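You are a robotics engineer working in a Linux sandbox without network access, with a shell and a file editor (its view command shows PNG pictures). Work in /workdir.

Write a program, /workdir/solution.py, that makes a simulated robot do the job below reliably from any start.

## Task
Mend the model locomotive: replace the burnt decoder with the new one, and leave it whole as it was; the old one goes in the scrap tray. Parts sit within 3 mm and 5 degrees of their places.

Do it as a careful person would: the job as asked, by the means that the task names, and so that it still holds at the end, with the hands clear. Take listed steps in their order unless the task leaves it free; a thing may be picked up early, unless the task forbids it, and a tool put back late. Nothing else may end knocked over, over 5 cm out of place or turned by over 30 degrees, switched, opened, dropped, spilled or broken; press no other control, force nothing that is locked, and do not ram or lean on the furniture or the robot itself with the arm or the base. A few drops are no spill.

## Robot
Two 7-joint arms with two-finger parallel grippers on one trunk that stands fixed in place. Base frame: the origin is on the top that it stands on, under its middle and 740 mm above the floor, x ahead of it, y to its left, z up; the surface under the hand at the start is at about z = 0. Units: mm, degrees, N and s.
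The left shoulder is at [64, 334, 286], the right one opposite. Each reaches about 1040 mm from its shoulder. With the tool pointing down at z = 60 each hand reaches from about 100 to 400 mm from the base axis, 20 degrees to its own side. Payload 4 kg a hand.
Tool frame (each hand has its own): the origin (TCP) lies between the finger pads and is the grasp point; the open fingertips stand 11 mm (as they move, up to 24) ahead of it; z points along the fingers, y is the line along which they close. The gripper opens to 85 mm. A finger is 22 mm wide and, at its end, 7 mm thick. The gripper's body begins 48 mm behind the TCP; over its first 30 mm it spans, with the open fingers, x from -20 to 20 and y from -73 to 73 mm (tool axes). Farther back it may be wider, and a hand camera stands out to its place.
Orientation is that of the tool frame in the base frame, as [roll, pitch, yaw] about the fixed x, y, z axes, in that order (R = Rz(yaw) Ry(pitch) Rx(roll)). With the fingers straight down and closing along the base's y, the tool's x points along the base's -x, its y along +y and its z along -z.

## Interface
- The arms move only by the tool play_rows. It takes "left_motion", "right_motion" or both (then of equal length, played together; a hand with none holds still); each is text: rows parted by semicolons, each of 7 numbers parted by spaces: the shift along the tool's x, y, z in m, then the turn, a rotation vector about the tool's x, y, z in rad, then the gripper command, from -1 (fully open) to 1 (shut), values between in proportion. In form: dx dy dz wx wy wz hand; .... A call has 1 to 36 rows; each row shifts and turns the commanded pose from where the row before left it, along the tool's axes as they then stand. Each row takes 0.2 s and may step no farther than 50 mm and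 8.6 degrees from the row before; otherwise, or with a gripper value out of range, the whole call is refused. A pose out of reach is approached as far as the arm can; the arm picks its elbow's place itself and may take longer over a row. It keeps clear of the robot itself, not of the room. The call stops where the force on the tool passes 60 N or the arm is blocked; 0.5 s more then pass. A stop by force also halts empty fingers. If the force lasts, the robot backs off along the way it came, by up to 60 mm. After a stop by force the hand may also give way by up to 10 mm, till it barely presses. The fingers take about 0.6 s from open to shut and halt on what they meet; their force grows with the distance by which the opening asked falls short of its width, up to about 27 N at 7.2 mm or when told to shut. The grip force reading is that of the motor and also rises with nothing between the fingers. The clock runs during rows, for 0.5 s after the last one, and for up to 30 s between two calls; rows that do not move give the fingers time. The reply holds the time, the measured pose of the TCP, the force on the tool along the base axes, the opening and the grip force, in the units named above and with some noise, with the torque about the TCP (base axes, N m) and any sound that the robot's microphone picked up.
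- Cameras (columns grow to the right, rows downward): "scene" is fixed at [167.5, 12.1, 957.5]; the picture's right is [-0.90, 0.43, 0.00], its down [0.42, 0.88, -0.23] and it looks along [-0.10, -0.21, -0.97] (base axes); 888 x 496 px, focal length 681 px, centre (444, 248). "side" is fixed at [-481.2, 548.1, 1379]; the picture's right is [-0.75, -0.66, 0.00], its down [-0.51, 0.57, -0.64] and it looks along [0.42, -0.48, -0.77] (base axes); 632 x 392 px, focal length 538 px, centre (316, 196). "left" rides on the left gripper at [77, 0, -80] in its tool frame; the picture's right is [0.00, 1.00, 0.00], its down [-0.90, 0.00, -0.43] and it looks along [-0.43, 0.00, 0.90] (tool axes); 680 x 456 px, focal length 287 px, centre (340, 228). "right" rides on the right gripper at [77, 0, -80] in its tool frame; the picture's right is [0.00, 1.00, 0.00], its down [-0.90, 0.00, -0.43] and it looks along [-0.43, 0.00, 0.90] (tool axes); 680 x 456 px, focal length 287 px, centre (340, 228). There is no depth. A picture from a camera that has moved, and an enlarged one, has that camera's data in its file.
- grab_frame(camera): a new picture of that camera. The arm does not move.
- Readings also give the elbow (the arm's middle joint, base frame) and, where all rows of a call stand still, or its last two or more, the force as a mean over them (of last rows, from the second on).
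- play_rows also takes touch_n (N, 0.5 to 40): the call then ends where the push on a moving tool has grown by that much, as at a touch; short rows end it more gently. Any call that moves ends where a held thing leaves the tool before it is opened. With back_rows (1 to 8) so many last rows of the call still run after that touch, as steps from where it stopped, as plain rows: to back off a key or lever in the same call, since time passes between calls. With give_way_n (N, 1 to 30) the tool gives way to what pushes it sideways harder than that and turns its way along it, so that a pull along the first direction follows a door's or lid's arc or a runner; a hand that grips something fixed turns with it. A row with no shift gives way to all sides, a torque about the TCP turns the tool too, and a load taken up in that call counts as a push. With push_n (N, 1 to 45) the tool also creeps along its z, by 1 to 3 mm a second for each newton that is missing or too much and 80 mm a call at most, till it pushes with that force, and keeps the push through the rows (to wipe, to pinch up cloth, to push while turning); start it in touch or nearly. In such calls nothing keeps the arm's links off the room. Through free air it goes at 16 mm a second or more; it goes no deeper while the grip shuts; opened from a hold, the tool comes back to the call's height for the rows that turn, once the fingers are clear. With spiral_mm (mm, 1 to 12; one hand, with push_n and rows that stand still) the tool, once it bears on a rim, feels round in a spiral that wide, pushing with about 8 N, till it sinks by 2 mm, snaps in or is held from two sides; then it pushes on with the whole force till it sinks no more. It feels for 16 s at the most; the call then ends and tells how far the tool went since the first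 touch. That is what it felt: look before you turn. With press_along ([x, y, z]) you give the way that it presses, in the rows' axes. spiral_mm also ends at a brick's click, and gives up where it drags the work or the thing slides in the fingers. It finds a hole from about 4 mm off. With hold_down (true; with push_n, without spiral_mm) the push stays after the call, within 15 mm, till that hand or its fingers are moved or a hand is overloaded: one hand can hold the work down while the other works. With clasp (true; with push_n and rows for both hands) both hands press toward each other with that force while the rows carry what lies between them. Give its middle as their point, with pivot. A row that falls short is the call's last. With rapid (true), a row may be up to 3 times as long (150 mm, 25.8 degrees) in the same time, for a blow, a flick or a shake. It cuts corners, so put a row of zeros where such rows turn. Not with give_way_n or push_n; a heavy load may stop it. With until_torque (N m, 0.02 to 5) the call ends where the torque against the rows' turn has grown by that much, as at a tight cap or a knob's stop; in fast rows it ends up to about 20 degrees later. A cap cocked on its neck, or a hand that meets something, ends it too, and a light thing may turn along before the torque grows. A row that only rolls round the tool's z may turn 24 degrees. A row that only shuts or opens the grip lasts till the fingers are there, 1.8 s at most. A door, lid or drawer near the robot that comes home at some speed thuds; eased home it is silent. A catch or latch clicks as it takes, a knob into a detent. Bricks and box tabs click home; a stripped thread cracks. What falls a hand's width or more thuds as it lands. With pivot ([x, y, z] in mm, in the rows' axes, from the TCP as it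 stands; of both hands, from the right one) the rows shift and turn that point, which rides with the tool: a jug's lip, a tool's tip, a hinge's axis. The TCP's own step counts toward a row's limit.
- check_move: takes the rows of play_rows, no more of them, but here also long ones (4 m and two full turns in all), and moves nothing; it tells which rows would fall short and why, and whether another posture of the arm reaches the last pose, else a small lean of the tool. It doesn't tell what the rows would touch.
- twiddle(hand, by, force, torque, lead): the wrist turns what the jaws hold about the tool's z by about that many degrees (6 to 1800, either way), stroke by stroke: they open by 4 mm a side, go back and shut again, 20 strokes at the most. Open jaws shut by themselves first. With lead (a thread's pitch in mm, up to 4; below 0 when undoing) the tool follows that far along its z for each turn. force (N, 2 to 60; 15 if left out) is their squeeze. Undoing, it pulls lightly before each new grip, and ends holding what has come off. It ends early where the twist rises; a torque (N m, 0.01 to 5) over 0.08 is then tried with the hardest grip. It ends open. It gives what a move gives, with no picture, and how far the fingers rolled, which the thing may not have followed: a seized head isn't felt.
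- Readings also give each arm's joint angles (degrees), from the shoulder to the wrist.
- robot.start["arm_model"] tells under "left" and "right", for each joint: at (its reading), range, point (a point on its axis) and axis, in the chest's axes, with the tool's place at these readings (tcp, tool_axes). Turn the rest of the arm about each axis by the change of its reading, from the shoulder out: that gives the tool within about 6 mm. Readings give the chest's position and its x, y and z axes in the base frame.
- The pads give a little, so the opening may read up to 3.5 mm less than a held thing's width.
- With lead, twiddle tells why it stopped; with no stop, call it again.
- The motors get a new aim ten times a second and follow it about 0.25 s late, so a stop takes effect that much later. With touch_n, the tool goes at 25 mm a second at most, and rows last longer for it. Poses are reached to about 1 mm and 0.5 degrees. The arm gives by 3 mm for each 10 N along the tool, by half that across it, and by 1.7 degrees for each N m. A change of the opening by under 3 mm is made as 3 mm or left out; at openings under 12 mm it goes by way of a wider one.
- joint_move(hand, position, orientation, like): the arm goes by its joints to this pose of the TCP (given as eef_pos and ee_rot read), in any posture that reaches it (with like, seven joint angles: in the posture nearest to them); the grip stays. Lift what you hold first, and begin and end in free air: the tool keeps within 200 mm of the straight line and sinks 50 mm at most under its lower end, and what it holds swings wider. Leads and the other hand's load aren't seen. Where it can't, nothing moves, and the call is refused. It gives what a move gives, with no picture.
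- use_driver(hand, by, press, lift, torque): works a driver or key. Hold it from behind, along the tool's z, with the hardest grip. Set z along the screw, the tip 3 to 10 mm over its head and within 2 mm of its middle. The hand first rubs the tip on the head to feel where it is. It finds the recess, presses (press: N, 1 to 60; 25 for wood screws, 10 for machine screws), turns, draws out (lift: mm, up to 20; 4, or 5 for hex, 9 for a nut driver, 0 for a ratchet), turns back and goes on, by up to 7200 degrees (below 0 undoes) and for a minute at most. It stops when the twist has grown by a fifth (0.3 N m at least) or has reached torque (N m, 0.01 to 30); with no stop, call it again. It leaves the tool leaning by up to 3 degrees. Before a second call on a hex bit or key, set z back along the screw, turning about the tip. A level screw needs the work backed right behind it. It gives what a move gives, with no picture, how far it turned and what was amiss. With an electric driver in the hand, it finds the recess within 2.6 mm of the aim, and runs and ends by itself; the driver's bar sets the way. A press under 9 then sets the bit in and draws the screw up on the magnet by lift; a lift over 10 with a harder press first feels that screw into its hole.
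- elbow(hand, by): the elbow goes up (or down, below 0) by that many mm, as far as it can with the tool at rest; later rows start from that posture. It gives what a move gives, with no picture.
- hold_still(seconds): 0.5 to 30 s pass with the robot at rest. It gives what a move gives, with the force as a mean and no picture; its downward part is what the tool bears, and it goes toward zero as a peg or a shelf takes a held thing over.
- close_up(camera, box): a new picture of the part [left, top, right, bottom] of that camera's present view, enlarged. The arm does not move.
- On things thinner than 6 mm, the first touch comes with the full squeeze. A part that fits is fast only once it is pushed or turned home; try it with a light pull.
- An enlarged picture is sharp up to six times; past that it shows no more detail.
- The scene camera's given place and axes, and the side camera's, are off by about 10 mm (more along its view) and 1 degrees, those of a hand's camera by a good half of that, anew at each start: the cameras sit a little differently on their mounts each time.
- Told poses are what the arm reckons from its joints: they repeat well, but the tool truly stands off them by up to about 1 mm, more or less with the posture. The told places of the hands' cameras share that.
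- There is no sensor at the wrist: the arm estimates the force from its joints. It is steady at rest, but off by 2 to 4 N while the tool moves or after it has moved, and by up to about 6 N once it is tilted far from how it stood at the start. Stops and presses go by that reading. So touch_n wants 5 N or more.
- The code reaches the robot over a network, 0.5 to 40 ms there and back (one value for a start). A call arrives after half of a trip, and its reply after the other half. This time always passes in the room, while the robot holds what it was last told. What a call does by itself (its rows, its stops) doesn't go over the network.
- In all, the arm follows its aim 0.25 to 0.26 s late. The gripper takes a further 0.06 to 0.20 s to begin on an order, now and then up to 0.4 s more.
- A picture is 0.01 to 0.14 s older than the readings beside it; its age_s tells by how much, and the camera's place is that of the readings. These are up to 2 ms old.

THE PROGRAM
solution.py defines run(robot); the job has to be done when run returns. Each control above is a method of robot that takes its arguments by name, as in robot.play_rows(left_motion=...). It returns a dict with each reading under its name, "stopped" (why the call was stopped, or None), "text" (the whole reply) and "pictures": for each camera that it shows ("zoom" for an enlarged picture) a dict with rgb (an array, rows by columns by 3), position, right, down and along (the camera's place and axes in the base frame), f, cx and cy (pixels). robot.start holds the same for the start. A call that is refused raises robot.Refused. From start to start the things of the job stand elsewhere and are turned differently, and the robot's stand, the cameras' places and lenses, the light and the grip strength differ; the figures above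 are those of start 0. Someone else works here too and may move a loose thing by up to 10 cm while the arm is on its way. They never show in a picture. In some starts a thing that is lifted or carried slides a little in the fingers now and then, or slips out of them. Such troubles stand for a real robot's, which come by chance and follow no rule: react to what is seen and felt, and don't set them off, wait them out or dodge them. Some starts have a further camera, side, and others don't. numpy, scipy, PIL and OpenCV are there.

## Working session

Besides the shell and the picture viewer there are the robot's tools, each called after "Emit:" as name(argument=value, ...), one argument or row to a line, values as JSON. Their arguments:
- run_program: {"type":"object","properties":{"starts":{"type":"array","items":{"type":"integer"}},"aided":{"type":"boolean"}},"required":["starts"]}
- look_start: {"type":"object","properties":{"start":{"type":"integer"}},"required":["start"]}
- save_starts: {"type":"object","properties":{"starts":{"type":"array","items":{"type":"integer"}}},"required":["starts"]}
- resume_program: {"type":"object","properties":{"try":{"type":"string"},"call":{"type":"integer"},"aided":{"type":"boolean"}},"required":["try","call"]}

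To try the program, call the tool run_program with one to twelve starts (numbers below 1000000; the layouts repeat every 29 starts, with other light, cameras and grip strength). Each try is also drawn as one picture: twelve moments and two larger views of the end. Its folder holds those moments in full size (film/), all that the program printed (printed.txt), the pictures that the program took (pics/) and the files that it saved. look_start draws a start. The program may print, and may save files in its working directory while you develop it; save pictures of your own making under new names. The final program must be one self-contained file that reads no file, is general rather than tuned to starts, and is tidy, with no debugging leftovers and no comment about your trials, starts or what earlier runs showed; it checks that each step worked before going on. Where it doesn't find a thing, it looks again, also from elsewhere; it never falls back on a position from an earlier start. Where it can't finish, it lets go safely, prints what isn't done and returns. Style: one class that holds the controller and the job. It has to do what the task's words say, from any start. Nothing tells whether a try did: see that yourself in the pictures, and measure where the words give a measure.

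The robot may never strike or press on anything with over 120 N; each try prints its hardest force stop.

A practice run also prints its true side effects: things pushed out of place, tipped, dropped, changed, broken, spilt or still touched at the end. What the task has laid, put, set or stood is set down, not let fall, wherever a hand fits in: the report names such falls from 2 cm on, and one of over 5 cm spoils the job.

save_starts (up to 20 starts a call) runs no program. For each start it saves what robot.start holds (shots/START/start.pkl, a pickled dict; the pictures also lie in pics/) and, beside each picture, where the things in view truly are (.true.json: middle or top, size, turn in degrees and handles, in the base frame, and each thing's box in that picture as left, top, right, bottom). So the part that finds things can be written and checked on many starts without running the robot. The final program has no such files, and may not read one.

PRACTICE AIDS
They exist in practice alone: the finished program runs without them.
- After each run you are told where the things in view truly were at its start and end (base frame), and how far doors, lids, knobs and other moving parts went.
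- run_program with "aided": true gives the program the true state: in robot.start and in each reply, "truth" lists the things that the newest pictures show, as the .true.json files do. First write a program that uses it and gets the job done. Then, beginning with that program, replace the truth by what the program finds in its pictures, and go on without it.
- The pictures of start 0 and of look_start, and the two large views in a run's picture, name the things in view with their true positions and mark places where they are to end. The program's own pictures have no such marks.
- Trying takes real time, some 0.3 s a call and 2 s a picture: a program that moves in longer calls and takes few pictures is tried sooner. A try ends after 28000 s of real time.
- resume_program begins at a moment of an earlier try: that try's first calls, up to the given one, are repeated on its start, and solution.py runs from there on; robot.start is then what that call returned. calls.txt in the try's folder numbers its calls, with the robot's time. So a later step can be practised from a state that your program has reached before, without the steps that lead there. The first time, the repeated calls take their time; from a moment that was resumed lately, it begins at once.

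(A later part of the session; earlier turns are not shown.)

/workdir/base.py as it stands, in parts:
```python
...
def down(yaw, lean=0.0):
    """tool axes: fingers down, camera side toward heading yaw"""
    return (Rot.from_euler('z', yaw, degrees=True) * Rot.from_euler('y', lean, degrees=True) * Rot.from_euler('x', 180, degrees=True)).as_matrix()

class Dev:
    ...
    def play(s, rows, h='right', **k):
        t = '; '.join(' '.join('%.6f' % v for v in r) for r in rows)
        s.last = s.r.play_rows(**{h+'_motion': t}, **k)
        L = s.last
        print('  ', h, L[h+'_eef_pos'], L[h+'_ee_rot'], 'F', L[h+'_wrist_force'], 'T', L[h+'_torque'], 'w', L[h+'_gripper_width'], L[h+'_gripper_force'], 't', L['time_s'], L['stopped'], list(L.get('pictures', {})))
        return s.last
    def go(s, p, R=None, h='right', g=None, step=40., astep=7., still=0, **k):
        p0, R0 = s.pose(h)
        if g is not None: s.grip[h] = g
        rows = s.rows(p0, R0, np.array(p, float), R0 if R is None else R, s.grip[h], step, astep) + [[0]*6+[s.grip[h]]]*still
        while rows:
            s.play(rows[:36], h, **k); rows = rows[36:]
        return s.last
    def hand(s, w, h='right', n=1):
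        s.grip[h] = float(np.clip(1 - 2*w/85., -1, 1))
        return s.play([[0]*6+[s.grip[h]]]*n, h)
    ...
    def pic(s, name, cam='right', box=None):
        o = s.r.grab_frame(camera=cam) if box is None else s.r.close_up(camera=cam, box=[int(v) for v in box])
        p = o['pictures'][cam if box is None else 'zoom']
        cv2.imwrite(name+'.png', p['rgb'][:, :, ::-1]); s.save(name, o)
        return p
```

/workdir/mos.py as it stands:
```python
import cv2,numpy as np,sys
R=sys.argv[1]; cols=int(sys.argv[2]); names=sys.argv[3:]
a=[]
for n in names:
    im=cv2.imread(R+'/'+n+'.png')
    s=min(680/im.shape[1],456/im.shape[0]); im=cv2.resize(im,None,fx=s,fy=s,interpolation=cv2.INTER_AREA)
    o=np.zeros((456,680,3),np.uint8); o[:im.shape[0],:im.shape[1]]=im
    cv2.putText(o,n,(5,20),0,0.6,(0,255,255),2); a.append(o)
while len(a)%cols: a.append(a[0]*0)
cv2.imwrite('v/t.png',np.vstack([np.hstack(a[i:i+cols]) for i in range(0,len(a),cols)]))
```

View /workdir/v/t.png

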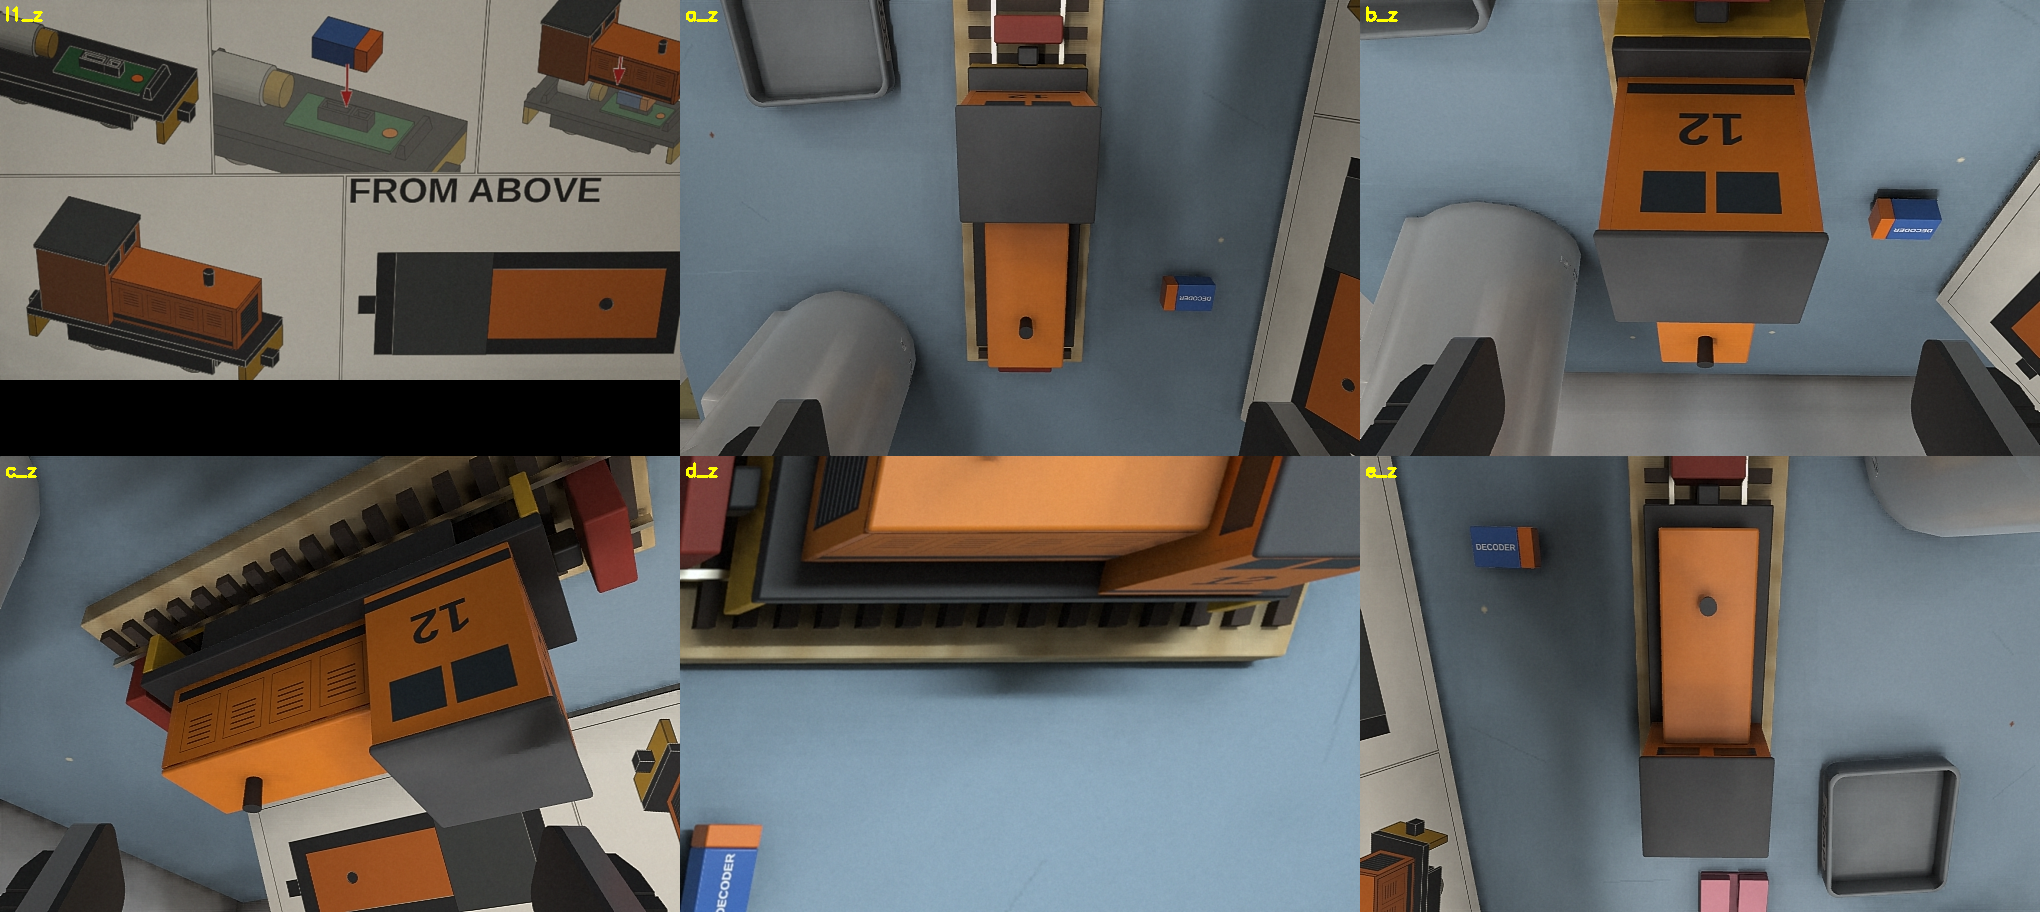

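```bash
cd /workdir; cat >> base.py <<'E'
def proj(p, X):
    d = np.array(X, float) - p['position']
    z = d @ p['along']
    return np.array([p['cx'] + p['f']*(d @ p['right'])/z, p['cy'] + p['f']*(d @ p['down'])/z])
def zoom(d, name, cam, X, k, p=None):
    p = p or d.pic(name, cam)
    u = proj(p, X); H, W = p['rgb'].shape[:2]
    w, h = W/k/2, H/k/2
    u = np.clip(u, [w, h], [W-w, H-h])
    return d.pic(name+'_z', cam, [u[0]-w, u[1]-h, u[0]+w, u[1]+h])
def tr(d):
    o = d.r.grab_frame(camera='scene')
    for t in o['truth']:
        if any(k in t['name'] for k in ['decoder','shell','chassis']): print('     T', t)
def extra(o):
    print('\n'.join('      > '+l for l in o['text'].split('\n') if not (l.startswith(('left_','right_','chest','time_s')))))
E
cat > s3.py <<'E'
def run(robot):
    d = Dev(robot)
    d.go([330,-450,380], down(180))
    o = d.go([250,-100,330], down(180), 'left')
    o = d.go([180,-224,200], down(270), 'left')
    zoom(d, 'a', 'left', [280,-278,10], 6)
    d.go([180,-224,120], down(270), 'left', g=-0.5)
    d.pic('b', 'left')
    o = d.go([180,-224,72], down(270), 'left', touch_n=8); extra(o)
    d.pic('c', 'left')
    zoom(d, 'd', 'right', [180,-220,60], 4)
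    o = d.hand(0, 'left'); extra(o)
    for i in range(8):
        o = d.play([[0,0,-0.002,0,0,0,1],[0]*6+[1],[0]*6+[1]], 'left'); extra(o)
        if i in (2,5): zoom(d, 'e%d'%i, 'right', [180,-220,60], 4)
    tr(d)
    zoom(d, 'f', 'right', [180,-220,60], 4)
E
cat base.py s3.py > solution.py
```

```text
(no output)
```

Emit:
run_program(
  starts=[4],
  aided=true,
)

```text
start 4: the program ran to its end; ended at 21 s after 27 calls; force stops 0; side effects: lc shell is still touched; picture: runs/005_start4/film.png
truly, at the start (base frame, mm): new decoder middle [280.0, -278.0, 10.0], turned 179.0 degrees; locomotive shell middle [180.0, -220.0, 79.0], turned -90.0 degrees; scrap top [68.0, -123.0, 4.0], turned 95.0 degrees; locomotive leaflet middle [429.0, -170.0, 133.0], turned -90.0 degrees; locomotive chassis middle [180.0, -220.0, 46.0], turned -90.0 degrees
truly, at the end (base frame, mm): new decoder middle [280.0, -278.0, 10.0], turned 179.0 degrees; locomotive shell middle [179.0, -220.0, 94.0], turned -90.0 degrees; scrap top [68.0, -123.0, 4.0], turned 95.0 degrees; locomotive chassis middle [179.0, -220.0, 46.0], turned -90.0 degrees; scrap tray middle [68.0, -123.0, 11.0], turned 95.0 degrees; antistatic pad middle [160.0, -55.0, 6.0], turned -90.0 degrees; locomotive leaflet middle [429.0, -170.0, 133.0], turned -90.0 degrees; blue plug middle [179.0, 80.0, 7.0], turned -90.0 degrees; blue lead middle [65.0, 109.0, 3.0]; blue plug middle [179.0, 138.0, 7.0], turned -90.0 degrees; yellow plug middle [176.0, 204.0, 7.0], turned -90.0 degrees
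80.7, -223.4, 119.4] [-179.8, 0.0, -89.7] F [0.4, -0.4, 0.1] T [-0.13, 0.12, 0.17] w 64.4 0.0 t 7.1 None []
   left [179.9, -223.4, 72.0] [-179.9, 0.1, -90.1] F [-0.7, 0.6, 0.5] T [-0.08, -0.19, 0.26] w 64.4 0.1 t 9.6 None []
      > left joints allow a turn about the tool's z of: [200.0, -120.0]
   left [179.3, -224.2, 73.8] [-180.0, -0.1, -90.2] F [-0.6, 0.2, 2.8] T [-0.01, -0.05, 0.12] w 38.1 28.7 t 10.9 None []
      > left joints allow a turn about the tool's z of: [200.0, -120.0]
      > heard: pop
   left [179.5, -224.3, 75.2] [-179.9, -0.1, -90.2] F [0.0, -1.1, -0.7] T [0.05, -0.21, 0.12] w 38.1 28.2 t 12.0 None []
      > left joints allow a turn about the tool's z of: [200.0, -120.0]
   left [179.2, -224.3, 77.0] [-179.9, -0.1, -90.2] F [0.2, -0.4, 0.0] T [0.04, -0.1, 0.02] w 38.1 29.0 t 13.2 None []
      > left joints allow a turn about the tool's z of: [200.0, -120.0]
   left [179.3, -224.4, 78.6] [-179.9, -0.1, -90.2] F [0.6, -1.4, -0.6] T [0.13, -0.02, -0.03] w 38.1 29.4 t 14.3 None []
      > left joints allow a turn about the tool's z of: [200.0, -120.0]
   left [179.2, -224.0, 80.6] [-179.9, -0.1, -90.2] F [0.1, -1.6, -0.2] T [0.15, -0.07, -0.04] w 38.1 28.9 t 15.6 None []
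      > left joints allow a turn about the tool's z of: [200.0, -120.0]
   left [179.3, -224.2, 83.0] [-179.9, -0.1, -90.2] F [0.7, -1.4, -0.6] T [0.11, -0.04, -0.05] w 38.1 28.7 t 16.9 None []
      > left joints allow a turn about the tool's z of: [200.0, -130.0]
   left [179.4, -224.5, 85.0] [-179.9, -0.1, -90.2] F [1.1, -1.3, -1.1] T [0.13, 0.05, 0.0] w 38.1 28.1 t 18.0 None []
      > left joints allow a turn about the tool's z of: [200.0, -130.0]
   left [179.3, -224.4, 86.7] [-179.9, -0.1, -90.2] F [0.9, -1.1, -1.1] T [0.07, 0.05, 0.03] w 38.1 29.4 t 19.2 None []
      > left joints allow a turn about the tool's z of: [200.0, -130.0]
   left [179.3, -224.4, 88.9] [-179.9, -0.1, -90.2] F [0.9, -1.2, -1.3] T [0.09, 0.01, 0.02] w 38.1 29.0 t 20.4 None []
      > left joints allow a turn about the tool's z of: [200.0, -130.0]
     T {'name': 'new decoder', 'centre': [280.0, -278.0, 10.0], 'size': [30.0, 18.0, 20.0], 'yaw': 179.0, 'tilt': 0, 'foot_top_z': [0.0, 20.0]}
     T {'name': 'locomotive shell', 'centre': [179.0, -220.0, 94.0], 'size': [131.0, 56.0, 57.0], 'yaw': -90.0, 'tilt': 0, 'foot_top_z': [65.0, 123.0]}
     T {'name': 'locomotive chassis', 'centre': [179.0, -220.0, 46.0], 'size': [167.0, 56.0, 54.0], 'yaw': -90.0, 'tilt': 0, 'foot_top_z': [19.0, 73.0]}
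```

```bash
cd /workdir; python3 mos.py runs/005_start4 3 a_z b c d_z e2_z f_z
```

```text
(no output)
```

View /workdir/v/t.png

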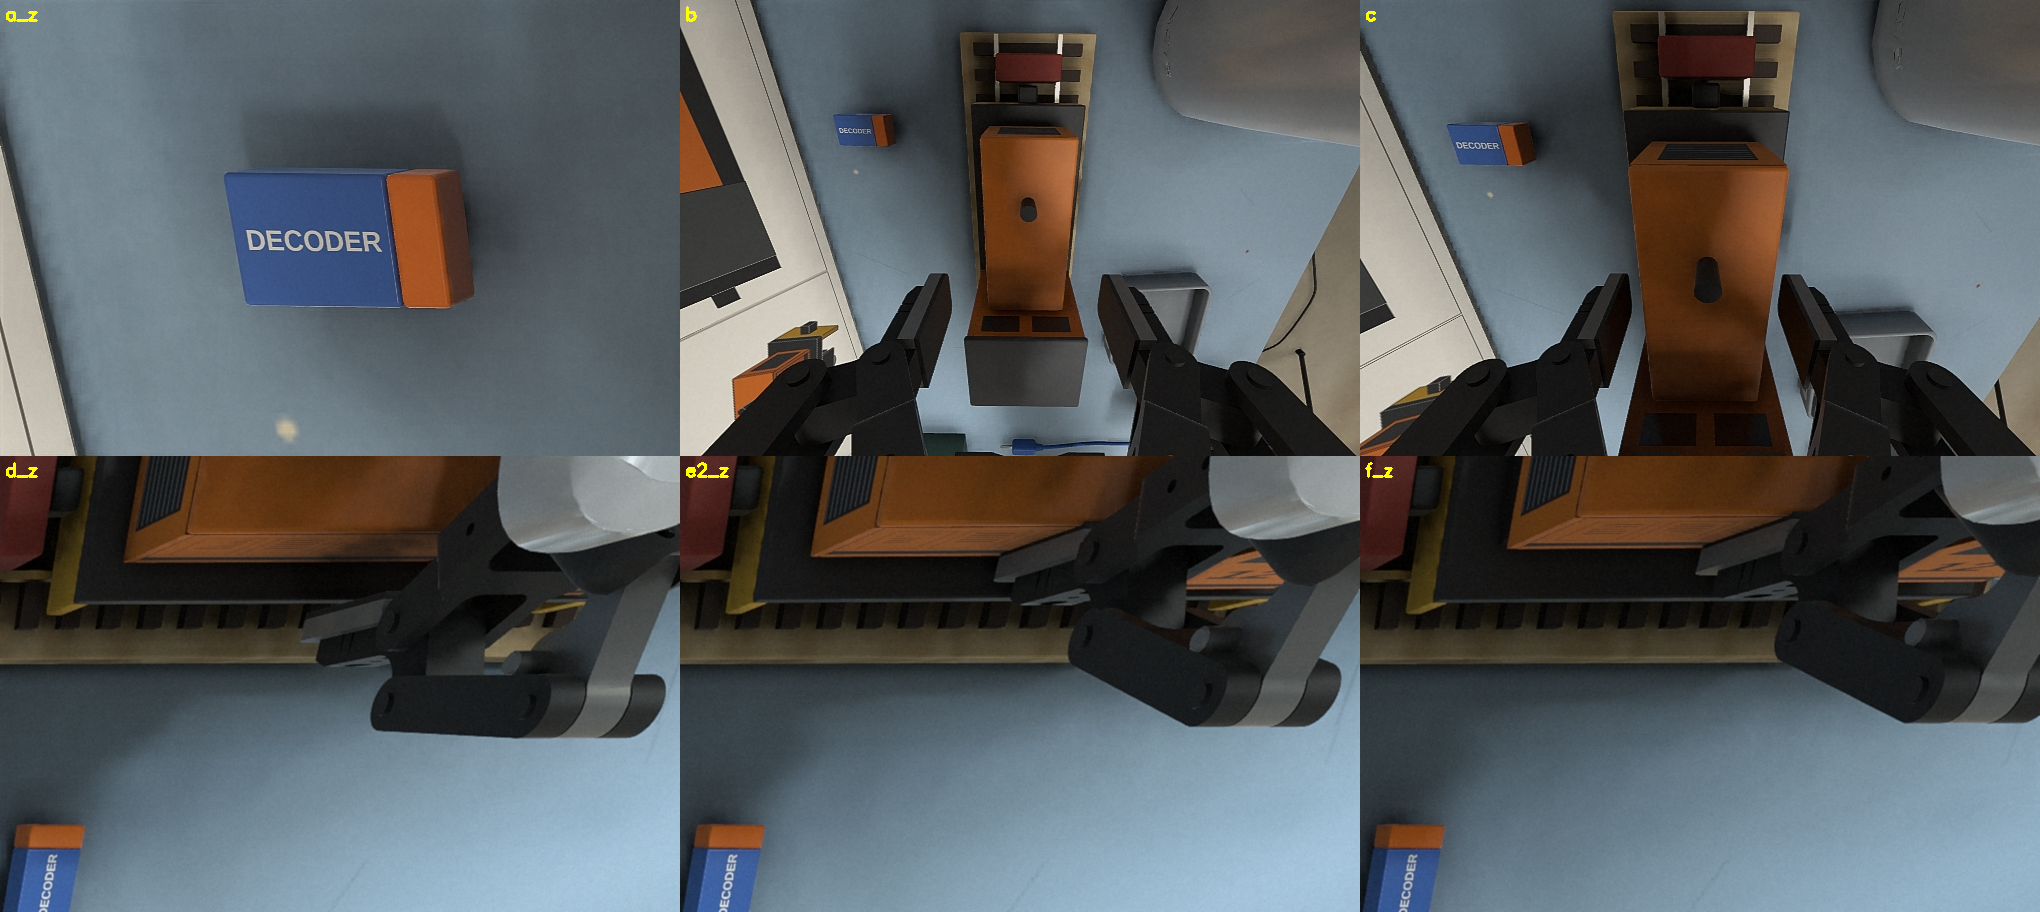

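```bash
cd /workdir; cat > s4.py <<'E'
def run(robot):
    d = Dev(robot); L='left'
    d.go([330,-450,380], down(180))
    o = d.go([250,-100,330], down(180), L)
    o = d.go([180,-224,200], down(270), L)
    d.go([180,-224,120], down(270), L, g=-0.3)
    o = d.go([180,-224,82], down(270), L, touch_n=8); extra(o)
    for w in (44, 40, 37, 33, 0):
        o = d.hand(w, L); extra(o)
    d.pic('a', L)
    for i in range(6):
        o = d.play([[0,0,-0.001,0,0,0,1],[0]*6+[1],[0]*6+[1]], L); extra(o)
    tr(d)
    d.go([180,-224,150], down(270), L, step=15)
    d.go([255,-20,150], down(270), L)
    d.pic('b', L)
    o = d.go([255,-20,45], down(270), L, step=20)
    o = d.go([255,-20,25], down(270), L, touch_n=6, step=2); extra(o)
    d.hand(55, L)
    d.go([255,-20,160], down(270), L)
    tr(d)
    d.pic('c', L)
    d.go([180,-170,130], down(270), L)
    zoom(d, 'd', L, [180,-240,60], 3)
    d.go([180,-230,130], down(270,25), L)
    zoom(d, 'e', L, [180,-240,60], 3)
    d.go([170,-240,150], down(180,10), L)
    d.go([150,-240,100], down(180,30), L)
    zoom(d, 'f', L, [180,-240,60], 2.5)
    d.go([170,-240,150], down(180,10), L)
    d.go([180,-240,150], down(270), L)
E
cat base.py s4.py > solution.py
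```

```text
(no output)
```

Emit:
run_program(
  starts=[4],
  aided=true,
)

```text
start 4: the program ran to its end; ended at 41 s after 39 calls; force stops 0; side effects: none; picture: runs/006_start4/film.png
truly, at the start (base frame, mm): new decoder middle [280.0, -278.0, 10.0], turned 179.0 degrees; locomotive shell middle [180.0, -220.0, 79.0], turned -90.0 degrees; scrap top [68.0, -123.0, 4.0], turned 95.0 degrees; locomotive leaflet middle [429.0, -170.0, 133.0], turned -90.0 degrees; locomotive chassis middle [180.0, -220.0, 46.0], turned -90.0 degrees
truly, at the end (base frame, mm): new decoder middle [280.0, -278.0, 10.0], turned 179.0 degrees; locomotive shell middle [255.0, -17.0, 29.0], turned -90.0 degrees; burnt decoder middle [180.0, -240.0, 64.0], turned -90.0 degrees; scrap top [68.0, -123.0, 4.0], turned 95.0 degrees; locomotive chassis middle [180.0, -220.0, 46.0], turned -90.0 degrees; scrap tray middle [68.0, -123.0, 11.0], turned 95.0 degrees; antistatic pad middle [160.0, -55.0, 6.0], turned -90.0 degrees; locomotive leaflet middle [429.0, -170.0, 133.0], turned -90.0 degrees; blue plug middle [179.0, 80.0, 7.0], turned -90.0 degrees; blue lead middle [65.0, 109.0, 3.0]; blue plug middle [179.0, 138.0, 7.0], turned -90.0 degrees
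, 56.0, 54.0], 'yaw': -90.0, 'tilt': 0, 'foot_top_z': [19.0, 73.0]}
   left [179.4, -223.9, 149.9] [179.9, 0.1, -90.1] F [-0.3, -0.1, -1.5] T [-0.14, -0.03, -0.14] w 38.1 28.4 t 23.3 None []
   left [255.2, -19.1, 150.2] [179.9, 0.1, -90.1] F [-0.4, 0.6, -1.2] T [-0.18, -0.09, -0.02] w 38.1 28.2 t 25.2 None []
   left [255.4, -21.0, 45.0] [-179.7, -0.3, -89.6] F [-0.3, 0.8, -1.0] T [-0.18, -0.08, 0.09] w 38.1 28.6 t 27.0 None []
   left [255.5, -20.5, 31.3] [179.9, 0.1, -90.2] F [-0.6, 1.3, 1.5] T [-0.23, -0.15, 0.18] w 38.1 28.0 t 29.6 stopped in row 10 (left hand): the force on the tool changed by as much as was asked; the commanded pose now lies on the row's line, as far along as the tool got []
      > left joints allow a turn about the tool's z of: [210.0, -260.0]
      > stopped in row 10 (left hand): the force on the tool changed by as much as was asked; the commanded pose now lies on the row's line, as far along as the tool got
   left [255.5, -20.5, 31.2] [179.9, 0.1, -90.2] F [-0.6, 0.8, 0.8] T [-0.15, -0.15, 0.19] w 55.3 0.0 t 30.6 None []
   left [254.8, -20.2, 160.1] [180.0, -0.1, -90.2] F [0.4, -0.6, -1.2] T [-0.09, -0.04, -0.13] w 55.3 0.0 t 31.9 None []
     T {'name': 'new decoder', 'centre': [280.0, -278.0, 10.0], 'size': [30.0, 18.0, 20.0], 'yaw': 179.0, 'tilt': 0, 'foot_top_z': [0.0, 20.0]}
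     T {'name': 'locomotive shell', 'centre': [255.0, -17.0, 29.0], 'size': [131.0, 56.0, 57.0], 'yaw': -90.0, 'tilt': 0, 'foot_top_z': [0.0, 57.0]}
     T {'name': 'burnt decoder', 'centre': [180.0, -240.0, 64.0], 'size': [30.0, 18.0, 20.0], 'yaw': -90.0, 'tilt': 0, 'foot_top_z': [54.0, 74.0]}
     T {'name': 'locomotive chassis', 'centre': [180.0, -220.0, 46.0], 'size': [167.0, 56.0, 54.0], 'yaw': -90.0, 'tilt': 0, 'foot_top_z': [19.0, 73.0]}
   left [181.2, -170.4, 130.4] [-180.0, 0.1, -89.7] F [-0.1, 0.1, -0.1] T [-0.14, -0.14, 0.13] w 55.3 0.0 t 34.3 None []
   left [179.0, -229.3, 128.9] [-179.7, 24.8, -89.9] F [1.0, 1.1, -0.8] T [-0.08, 0.09, 0.16] w 55.3 0.0 t 36.7 None []
   left [178.4, -231.3, 131.9] [178.5, 23.2, -101.9] F [0.3, 0.5, 0.0] T [-0.1, -0.14, 0.07] w 55.3 0.1 t 38.0 None []
   left [178.6, -231.2, 131.9] [178.5, 23.2, -101.9] F [0.3, 0.5, 0.0] T [-0.1, -0.14, 0.08] w 55.3 0.1 t 38.7 None []
   left [178.6, -231.2, 131.8] [178.5, 23.2, -101.9] F [0.3, 0.6, 0.1] T [-0.11, -0.13, 0.07] w 55.3 0.1 t 39.6 None []
   left [179.4, -239.1, 150.3] [-179.7, 0.4, -89.7] F [0.4, 0.0, -0.9] T [-0.15, -0.03, 0.01] w 55.3 0.1 t 40.9 None []
```

```bash
cd /workdir; grep -v allow runs/006_start4/printed.txt | head -32 | cut -c1-170; python3 mos.py runs/006_start4 3 a b c d d_z e_z
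```

```text
   right [330.0, -449.2, 380.7] [-180.0, 0.3, -179.9] F [0.2, 0.3, 0.3] T [-0.04, 0.12, -0.06] w 85.2 0.1 t 1.0 None []
   left [249.1, -99.6, 329.5] [180.0, 0.2, 180.0] F [-0.1, 0.1, 0.2] T [-0.1, -0.11, 0.01] w 85.2 0.0 t 2.7 None []
   left [179.9, -224.9, 200.6] [179.8, 0.1, -90.2] F [0.7, -0.7, -0.3] T [0.15, 0.25, 0.09] w 85.2 0.0 t 5.8 None []
   left [180.8, -223.9, 120.6] [-179.8, -0.2, -89.7] F [0.7, -0.6, 0.3] T [-0.07, 0.15, 0.05] w 55.3 0.0 t 7.0 None []
   left [179.6, -223.1, 81.0] [179.8, 0.1, -90.1] F [0.2, -0.7, 0.0] T [-0.03, -0.07, 0.12] w 55.3 0.1 t 9.1 None []
   left [179.5, -223.4, 81.8] [179.8, 0.1, -90.1] F [0.0, -0.2, 0.5] T [-0.07, -0.1, 0.09] w 44.4 0.1 t 10.0 None []
   left [179.5, -223.4, 81.8] [179.8, 0.1, -90.1] F [0.1, -0.1, 0.4] T [-0.08, -0.1, 0.09] w 40.5 0.1 t 10.9 None []
   left [179.9, -223.4, 81.9] [179.9, 0.1, -90.1] F [1.5, -0.3, 0.3] T [-0.09, -0.08, 0.08] w 38.1 1.2 t 12.2 None []
   left [179.9, -223.4, 82.0] [179.9, 0.1, -90.1] F [0.6, 0.5, 2.5] T [-0.08, -0.07, 0.09] w 38.1 17.3 t 13.6 None []
   left [179.9, -223.4, 82.0] [179.9, 0.1, -90.1] F [0.6, 0.5, 2.7] T [-0.07, -0.07, 0.09] w 38.1 27.9 t 14.8 None []
   left [179.9, -223.4, 82.0] [179.9, 0.1, -90.1] F [0.6, -0.4, 0.4] T [-0.08, -0.07, 0.09] w 38.1 28.3 t 16.0 None []
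   left [179.9, -223.4, 82.0] [179.9, 0.1, -90.1] F [0.4, -0.8, -2.4] T [-0.11, -0.11, 0.08] w 38.1 28.1 t 17.2 None []
   left [179.9, -223.7, 84.1] [179.9, 0.0, -90.1] F [0.5, -0.2, 0.3] T [-0.06, 0.0, 0.09] w 38.1 28.3 t 18.3 None []
      > heard: pop
   left [180.0, -223.6, 85.8] [179.9, 0.0, -90.1] F [0.6, -0.9, -0.1] T [0.1, 0.02, 0.04] w 38.1 27.9 t 19.5 None []
   left [179.9, -223.7, 86.5] [179.9, 0.0, -90.1] F [0.3, -0.4, -0.2] T [0.03, -0.01, -0.04] w 38.1 28.4 t 20.6 None []
   left [180.0, -223.3, 87.4] [179.9, 0.0, -90.1] F [0.2, -0.3, 0.0] T [-0.01, -0.01, -0.05] w 38.1 28.3 t 21.7 None []
     T {'name': 'new decoder', 'centre': [280.0, -278.0, 10.0], 'size': [30.0, 18.0, 20.0], 'yaw': 179.0, 'tilt': 0, 'foot_top_z': [0.0, 20.0]}
     T {'name': 'locomotive shell', 'centre': [180.0, -220.0, 85.0], 'size': [131.0, 56.0, 57.0], 'yaw': -90.0, 'tilt': 0, 'foot_top_z': [56.0, 113.0]}
     T {'name': 'locomotive chassis', 'centre': [180.0, -220.0, 46.0], 'size': [167.0, 56.0, 54.0], 'yaw': -90.0, 'tilt': 0, 'foot_top_z': [19.0, 73.0]}
   left [179.4, -223.9, 149.9] [179.9, 0.1, -90.1] F [-0.3, -0.1, -1.5] T [-0.14, -0.03, -0.14] w 38.1 28.4 t 23.3 None []
   left [255.2, -19.1, 150.2] [179.9, 0.1, -90.1] F [-0.4, 0.6, -1.2] T [-0.18, -0.09, -0.02] w 38.1 28.2 t 25.2 None []
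   left [255.4, -21.0, 45.0] [-179.7, -0.3, -89.6] F [-0.3, 0.8, -1.0] T [-0.18, -0.08, 0.09] w 38.1 28.6 t 27.0 None []
   left [255.5, -20.5, 31.3] [179.9, 0.1, -90.2] F [-0.6, 1.3, 1.5] T [-0.23, -0.15, 0.18] w 38.1 28.0 t 29.6 stopped in row 10 (left hand): the force on the tool changed
      > stopped in row 10 (left hand): the force on the tool changed by as much as was asked; the commanded pose now lies on the row's line, as far along as the tool got
   left [255.5, -20.5, 31.2] [179.9, 0.1, -90.2] F [-0.6, 0.8, 0.8] T [-0.15, -0.15, 0.19] w 55.3 0.0 t 30.6 None []
   left [254.8, -20.2, 160.1] [180.0, -0.1, -90.2] F [0.4, -0.6, -1.2] T [-0.09, -0.04, -0.13] w 55.3 0.0 t 31.9 None []
     T {'name': 'new decoder', 'centre': [280.0, -278.0, 10.0], 'size': [30.0, 18.0, 20.0], 'yaw': 179.0, 'tilt': 0, 'foot_top_z': [0.0, 20.0]}
     T {'name': 'locomotive shell', 'centre': [255.0, -17.0, 29.0], 'size': [131.0, 56.0, 57.0], 'yaw': -90.0, 'tilt': 0, 'foot_top_z': [0.0, 57.0]}
     T {'name': 'burnt decoder', 'centre': [180.0, -240.0, 64.0], 'size': [30.0, 18.0, 20.0], 'yaw': -90.0, 'tilt': 0, 'foot_top_z': [54.0, 74.0]}
     T {'name': 'locomotive chassis', 'centre': [180.0, -220.0, 46.0], 'size': [167.0, 56.0, 54.0], 'yaw': -90.0, 'tilt': 0, 'foot_top_z': [19.0, 73.0]}
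   left [181.2, -170.4, 130.4] [-180.0, 0.1, -89.7] F [-0.1, 0.1, -0.1] T [-0.14, -0.14, 0.13] w 55.3 0.0 t 34.3 None []
```

View /workdir/v/t.png

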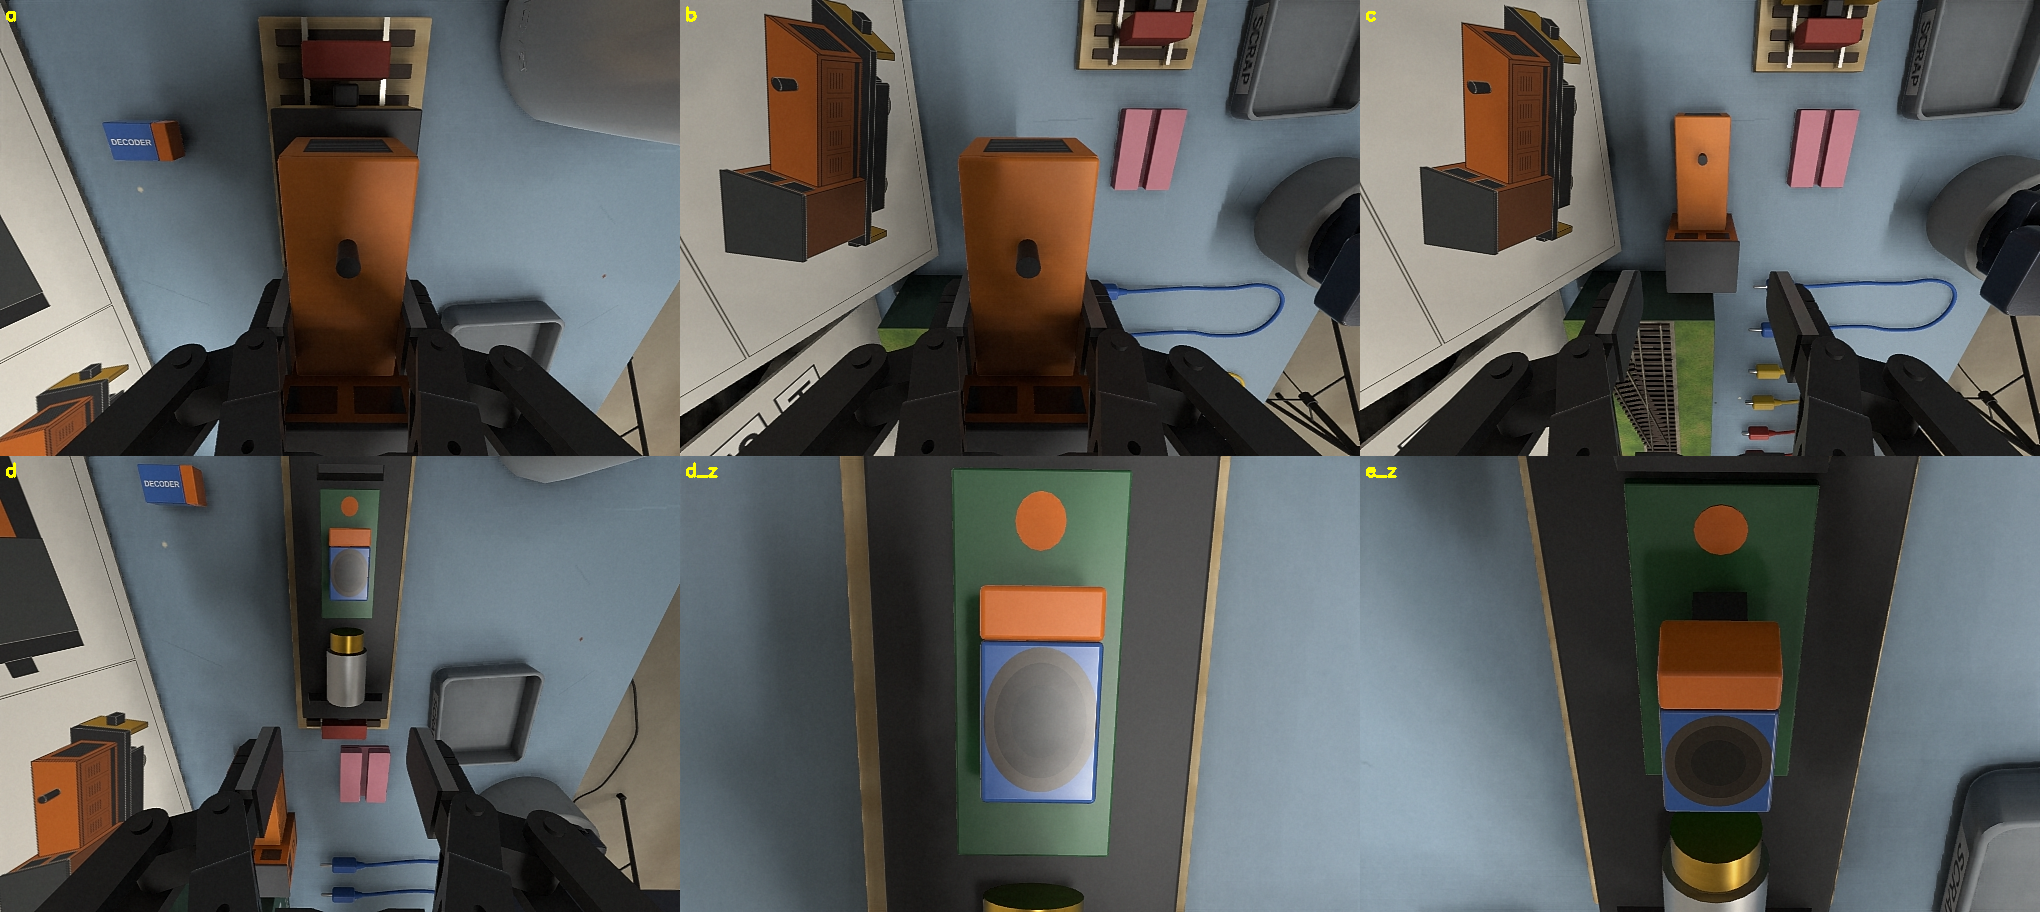

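```bash
cd /workdir; cat > s5.py <<'E'
def run(robot):
    d = Dev(robot); L='left'
    d.go([180,-240,110], down(270), L, g=0.2)
    d.go([180,-240,86], down(270), L, step=10, still=2)
    zoom(d, 'a', L, [180,-240,68], 3)
    o = d.hand(22, L); extra(o)
    o = d.hand(0, L); extra(o)
    zoom(d, 'b', L, [180,-240,68], 3)
    for i in range(8):
        o = d.play([[0,0,-0.001,0,0,0,1],[0]*6+[1],[0]*6+[1]], L); extra(o)
    tr(d)
    d.go([180,-240,130], down(270), L, step=10)
    zoom(d, 'c', L, [180,-240,75], 2.5)
    d.go([180,-180,110], down(270), L, step=10)
    zoom(d, 'd', L, [180,-240,58], 4)
    d.go([230,-180,110], down(270), L, step=10)
    zoom(d, 'e', L, [180,-240,58], 4)
    zoom(d, 'f', 'right', [230,-180,90], 6)
    d.go([180,-240,110], down(270), L, step=10)
    d.go([180,-240,97], down(270), L, step=5, still=2)
    for i in range(18):
        o = d.play([[0,0,0.001,0,0,0,1],[0]*6+[1],[0]*6+[1]], L); extra(o)
    tr(d)
E
cat base.py s5.py > solution.py; sed -i "s/'left_','right_','chest','time_s'/'left_','right_','chest','time_s','left joints','right joints'/" base.py solution.py
```

```text
(no output)
```

Emit:
resume_program(
  try="006_start4",
  call=39,
  aided=true,
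)

```text
start 4: the program ran to its end; ended at 86 s after 49 calls; force stops 0; side effects: lc burnt is still touched; picture: runs/007_start4/film.png
truly, at the start (base frame, mm): new decoder middle [280.0, -278.0, 10.0], turned 179.0 degrees; locomotive shell middle [180.0, -220.0, 79.0], turned -90.0 degrees; scrap top [68.0, -123.0, 4.0], turned 95.0 degrees; locomotive leaflet middle [429.0, -170.0, 133.0], turned -90.0 degrees; locomotive chassis middle [180.0, -220.0, 46.0], turned -90.0 degrees
truly, at the end (base frame, mm): new decoder middle [280.0, -278.0, 10.0], turned 179.0 degrees; locomotive shell middle [255.0, -17.0, 29.0], turned -90.0 degrees; burnt decoder middle [180.0, -241.0, 64.0], turned -90.0 degrees; scrap top [68.0, -123.0, 4.0], turned 95.0 degrees; locomotive chassis middle [180.0, -221.0, 46.0], turned -90.0 degrees; scrap tray middle [68.0, -123.0, 11.0], turned 95.0 degrees; antistatic pad middle [160.0, -55.0, 6.0], turned -90.0 degrees; locomotive leaflet middle [429.0, -170.0, 133.0], turned -90.0 degrees; blue plug middle [179.0, 80.0, 7.0], turned -90.0 degrees; blue lead middle [65.0, 109.0, 3.0]; blue plug middle [179.0, 138.0, 7.0], turned -90.0 degrees
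 [179.9, -0.1, -90.0] F [0.2, 0.7, 0.7] T [-0.32, 0.01, 0.23] w 18.0 28.7 t 68.9 None []

   left [180.2, -239.9, 92.8] [179.9, -0.1, -90.1] F [0.1, 0.6, 1.6] T [-0.33, 0.01, 0.21] w 18.0 28.6 t 70.1 None []

   left [180.2, -239.9, 92.3] [179.9, -0.1, -90.1] F [0.1, 0.6, 2.2] T [-0.32, 0.01, 0.21] w 18.0 29.0 t 71.2 None []

   left [180.1, -240.1, 92.0] [179.9, -0.1, -90.1] F [-0.1, 0.9, 3.0] T [-0.32, 0.01, 0.21] w 18.0 29.0 t 72.3 None []

   left [180.1, -240.2, 91.7] [179.9, -0.1, -90.0] F [-0.3, 1.3, 4.6] T [-0.3, 0.0, 0.21] w 18.0 28.4 t 73.5 None []

   left [180.1, -240.4, 91.5] [179.9, -0.1, -90.0] F [-0.3, 1.7, 6.4] T [-0.26, 0.01, 0.21] w 18.0 29.2 t 74.6 None []

   left [180.1, -240.4, 91.5] [179.9, -0.2, -90.0] F [-0.4, 0.8, 7.5] T [-0.26, 0.0, 0.22] w 18.0 28.2 t 75.8 None []

   left [180.2, -240.4, 91.3] [179.9, -0.2, -90.0] F [-0.5, 1.4, 9.0] T [-0.25, 0.0, 0.21] w 18.0 28.7 t 76.9 None []

   left [180.2, -240.4, 91.3] [179.9, -0.3, -90.0] F [-0.5, 1.3, 9.0] T [-0.25, 0.01, 0.22] w 18.0 28.5 t 78.0 None []

   left [180.2, -240.7, 89.5] [179.9, -0.3, -90.0] F [0.1, 1.2, 8.5] T [-0.29, 0.06, 0.29] w 18.0 29.2 t 79.2 None []

   left [180.2, -240.8, 89.4] [179.9, -0.3, -90.0] F [0.0, 1.4, 8.7] T [-0.29, 0.06, 0.29] w 18.0 28.6 t 80.3 None []

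   left [180.3, -240.9, 89.0] [179.9, -0.3, -90.0] F [-0.1, 1.8, 10.2] T [-0.26, 0.06, 0.29] w 18.0 28.8 t 81.4 None []

   left [180.3, -240.9, 85.8] [179.9, -0.3, -90.0] F [-0.4, 0.1, 7.6] T [-0.2, -0.09, 0.26] w 18.0 29.1 t 82.6 None []
      > heard: snap
   left [180.3, -240.9, 85.8] [179.9, -0.3, -90.0] F [-0.4, 0.9, 9.5] T [-0.17, -0.08, 0.26] w 18.0 28.8 t 83.7 None []

   left [180.3, -240.9, 85.8] [179.9, -0.3, -90.0] F [-0.6, 1.5, 11.2] T [-0.14, -0.08, 0.26] w 18.0 28.4 t 84.8 None []

   left [180.3, -240.9, 85.8] [179.9, -0.3, -90.0] F [-0.6, 2.2, 12.9] T [-0.13, -0.07, 0.26] w 18.0 28.8 t 86.0 None []

     T {'name': 'new decoder', 'centre': [280.0, -278.0, 10.0], 'size': [30.0, 18.0, 20.0], 'yaw': 179.0, 'tilt': 0, 'foot_top_z': [0.0, 20.0]}
     T {'name': 'locomotive shell', 'centre': [255.0, -17.0, 29.0], 'size': [131.0, 56.0, 57.0], 'yaw': -90.0, 'tilt': 0, 'foot_top_z': [0.0, 57.0]}
     T {'name': 'burnt decoder', 'centre': [180.0, -241.0, 64.0], 'size': [30.0, 18.0, 20.0], 'yaw': -90.0, 'tilt': 0, 'foot_top_z': [54.0, 74.0]}
     T {'name': 'locomotive chassis', 'centre': [180.0, -221.0, 46.0], 'size': [167.0, 56.0, 54.0], 'yaw': -90.0, 'tilt': 0, 'foot_top_z': [19.0, 73.0]}
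```

```bash
cd /workdir; grep -v '^$' runs/007_start4/printed.txt | head -30 | cut -c1-170; python3 mos.py runs/007_start4 3 a_z b_z c_z d_z e_z f_z
```

```text
   left [180.4, -241.7, 109.5] [179.8, 0.0, -90.2] F [0.3, 0.5, -0.8] T [-0.27, 0.11, 0.14] w 34.0 0.0 t 41.8 None []
   left [179.8, -239.8, 86.0] [179.8, -0.1, -90.2] F [0.6, 0.3, -0.1] T [-0.17, 0.22, 0.29] w 34.0 0.0 t 43.4 None []
   left [179.8, -239.8, 86.1] [179.8, -0.1, -90.2] F [0.6, 0.2, -0.1] T [-0.15, 0.23, 0.29] w 21.9 0.1 t 44.6 None []
   left [179.8, -239.8, 86.1] [179.8, -0.1, -90.2] F [0.6, 0.3, -0.1] T [-0.17, 0.21, 0.29] w 18.0 29.2 t 45.8 None []
   left [179.9, -239.3, 86.4] [179.8, 0.0, -90.2] F [0.6, -0.1, -1.6] T [-0.12, 0.18, 0.25] w 18.0 28.5 t 47.8 None []
   left [179.9, -239.9, 88.0] [179.8, 0.0, -90.2] F [0.1, 1.1, -4.7] T [-0.11, 0.17, 0.14] w 18.0 28.6 t 48.9 None []
   left [179.7, -239.4, 89.1] [179.8, 0.0, -90.2] F [0.4, 1.3, -5.8] T [-0.11, 0.2, 0.09] w 18.0 29.2 t 50.1 None []
   left [179.8, -239.1, 89.5] [179.8, 0.0, -90.2] F [0.0, 1.2, -5.7] T [-0.06, 0.12, 0.09] w 18.0 28.9 t 51.2 None []
   left [179.8, -239.5, 90.9] [179.8, 0.0, -90.2] F [-0.2, 0.8, -5.4] T [0.02, 0.13, 0.07] w 18.0 28.9 t 52.3 None []
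   left [179.8, -239.4, 91.4] [179.8, 0.0, -90.2] F [-0.1, 0.7, -5.4] T [0.02, 0.16, 0.08] w 18.0 28.8 t 53.5 None []
   left [179.8, -239.1, 93.0] [179.8, 0.1, -90.2] F [-0.4, 2.6, -5.3] T [0.08, 0.09, 0.03] w 18.0 28.7 t 54.6 None []
   left [179.8, -239.1, 93.0] [179.8, 0.2, -90.2] F [-0.3, 2.5, -6.2] T [0.1, 0.1, 0.03] w 18.0 28.6 t 55.8 None []
     T {'name': 'new decoder', 'centre': [280.0, -278.0, 10.0], 'size': [30.0, 18.0, 20.0], 'yaw': 179.0, 'tilt': 0, 'foot_top_z': [0.0, 20.0]}
     T {'name': 'locomotive shell', 'centre': [255.0, -17.0, 29.0], 'size': [131.0, 56.0, 57.0], 'yaw': -90.0, 'tilt': 0, 'foot_top_z': [0.0, 57.0]}
     T {'name': 'burnt decoder', 'centre': [180.0, -239.0, 71.0], 'size': [30.0, 18.0, 20.0], 'yaw': -90.0, 'tilt': 0, 'foot_top_z': [61.0, 81.0]}
     T {'name': 'locomotive chassis', 'centre': [180.0, -220.0, 49.0], 'size': [167.0, 56.0, 54.0], 'yaw': -90.0, 'tilt': 6, 'foot_top_z': [13.0, 85.0]}
   left [179.4, -240.3, 131.1] [-179.7, -0.3, -89.7] F [0.4, 0.2, 0.9] T [-0.05, 0.08, 0.06] w 18.0 28.6 t 57.9 None []
   left [180.5, -179.5, 109.2] [179.8, -0.3, -90.2] F [0.1, -0.8, -1.0] T [0.05, -0.26, 0.15] w 18.0 28.9 t 59.9 None []
   left [230.0, -180.3, 110.2] [-179.7, 0.2, -89.8] F [-0.5, -0.4, -0.5] T [-0.12, -0.01, 0.03] w 18.0 29.0 t 61.6 None []
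   left [179.5, -240.5, 110.7] [179.9, -0.1, -90.1] F [-0.2, -0.2, 0.2] T [0.05, -0.03, 0.07] w 18.0 29.2 t 64.0 None []
   left [180.2, -240.0, 96.7] [179.9, -0.1, -90.1] F [0.3, 0.4, 0.2] T [-0.18, 0.01, 0.07] w 18.0 28.8 t 65.5 None []
   left [180.0, -240.0, 95.7] [179.9, -0.1, -90.1] F [0.1, 0.4, 0.3] T [-0.16, 0.0, 0.15] w 18.0 28.8 t 66.6 None []
   left [179.9, -239.8, 94.8] [179.9, -0.1, -90.1] F [-0.2, 0.4, 0.4] T [-0.25, -0.04, 0.15] w 18.0 28.2 t 67.8 None []
   left [180.2, -239.9, 93.8] [179.9, -0.1, -90.0] F [0.2, 0.7, 0.7] T [-0.32, 0.01, 0.23] w 18.0 28.7 t 68.9 None []
   left [180.2, -239.9, 92.8] [179.9, -0.1, -90.1] F [0.1, 0.6, 1.6] T [-0.33, 0.01, 0.21] w 18.0 28.6 t 70.1 None []
   left [180.2, -239.9, 92.3] [179.9, -0.1, -90.1] F [0.1, 0.6, 2.2] T [-0.32, 0.01, 0.21] w 18.0 29.0 t 71.2 None []
   left [180.1, -240.1, 92.0] [179.9, -0.1, -90.1] F [-0.1, 0.9, 3.0] T [-0.32, 0.01, 0.21] w 18.0 29.0 t 72.3 None []
   left [180.1, -240.2, 91.7] [179.9, -0.1, -90.0] F [-0.3, 1.3, 4.6] T [-0.3, 0.0, 0.21] w 18.0 28.4 t 73.5 None []
   left [180.1, -240.4, 91.5] [179.9, -0.1, -90.0] F [-0.3, 1.7, 6.4] T [-0.26, 0.01, 0.21] w 18.0 29.2 t 74.6 None []
   left [180.1, -240.4, 91.5] [179.9, -0.2, -90.0] F [-0.4, 0.8, 7.5] T [-0.26, 0.0, 0.22] w 18.0 28.2 t 75.8 None []
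```

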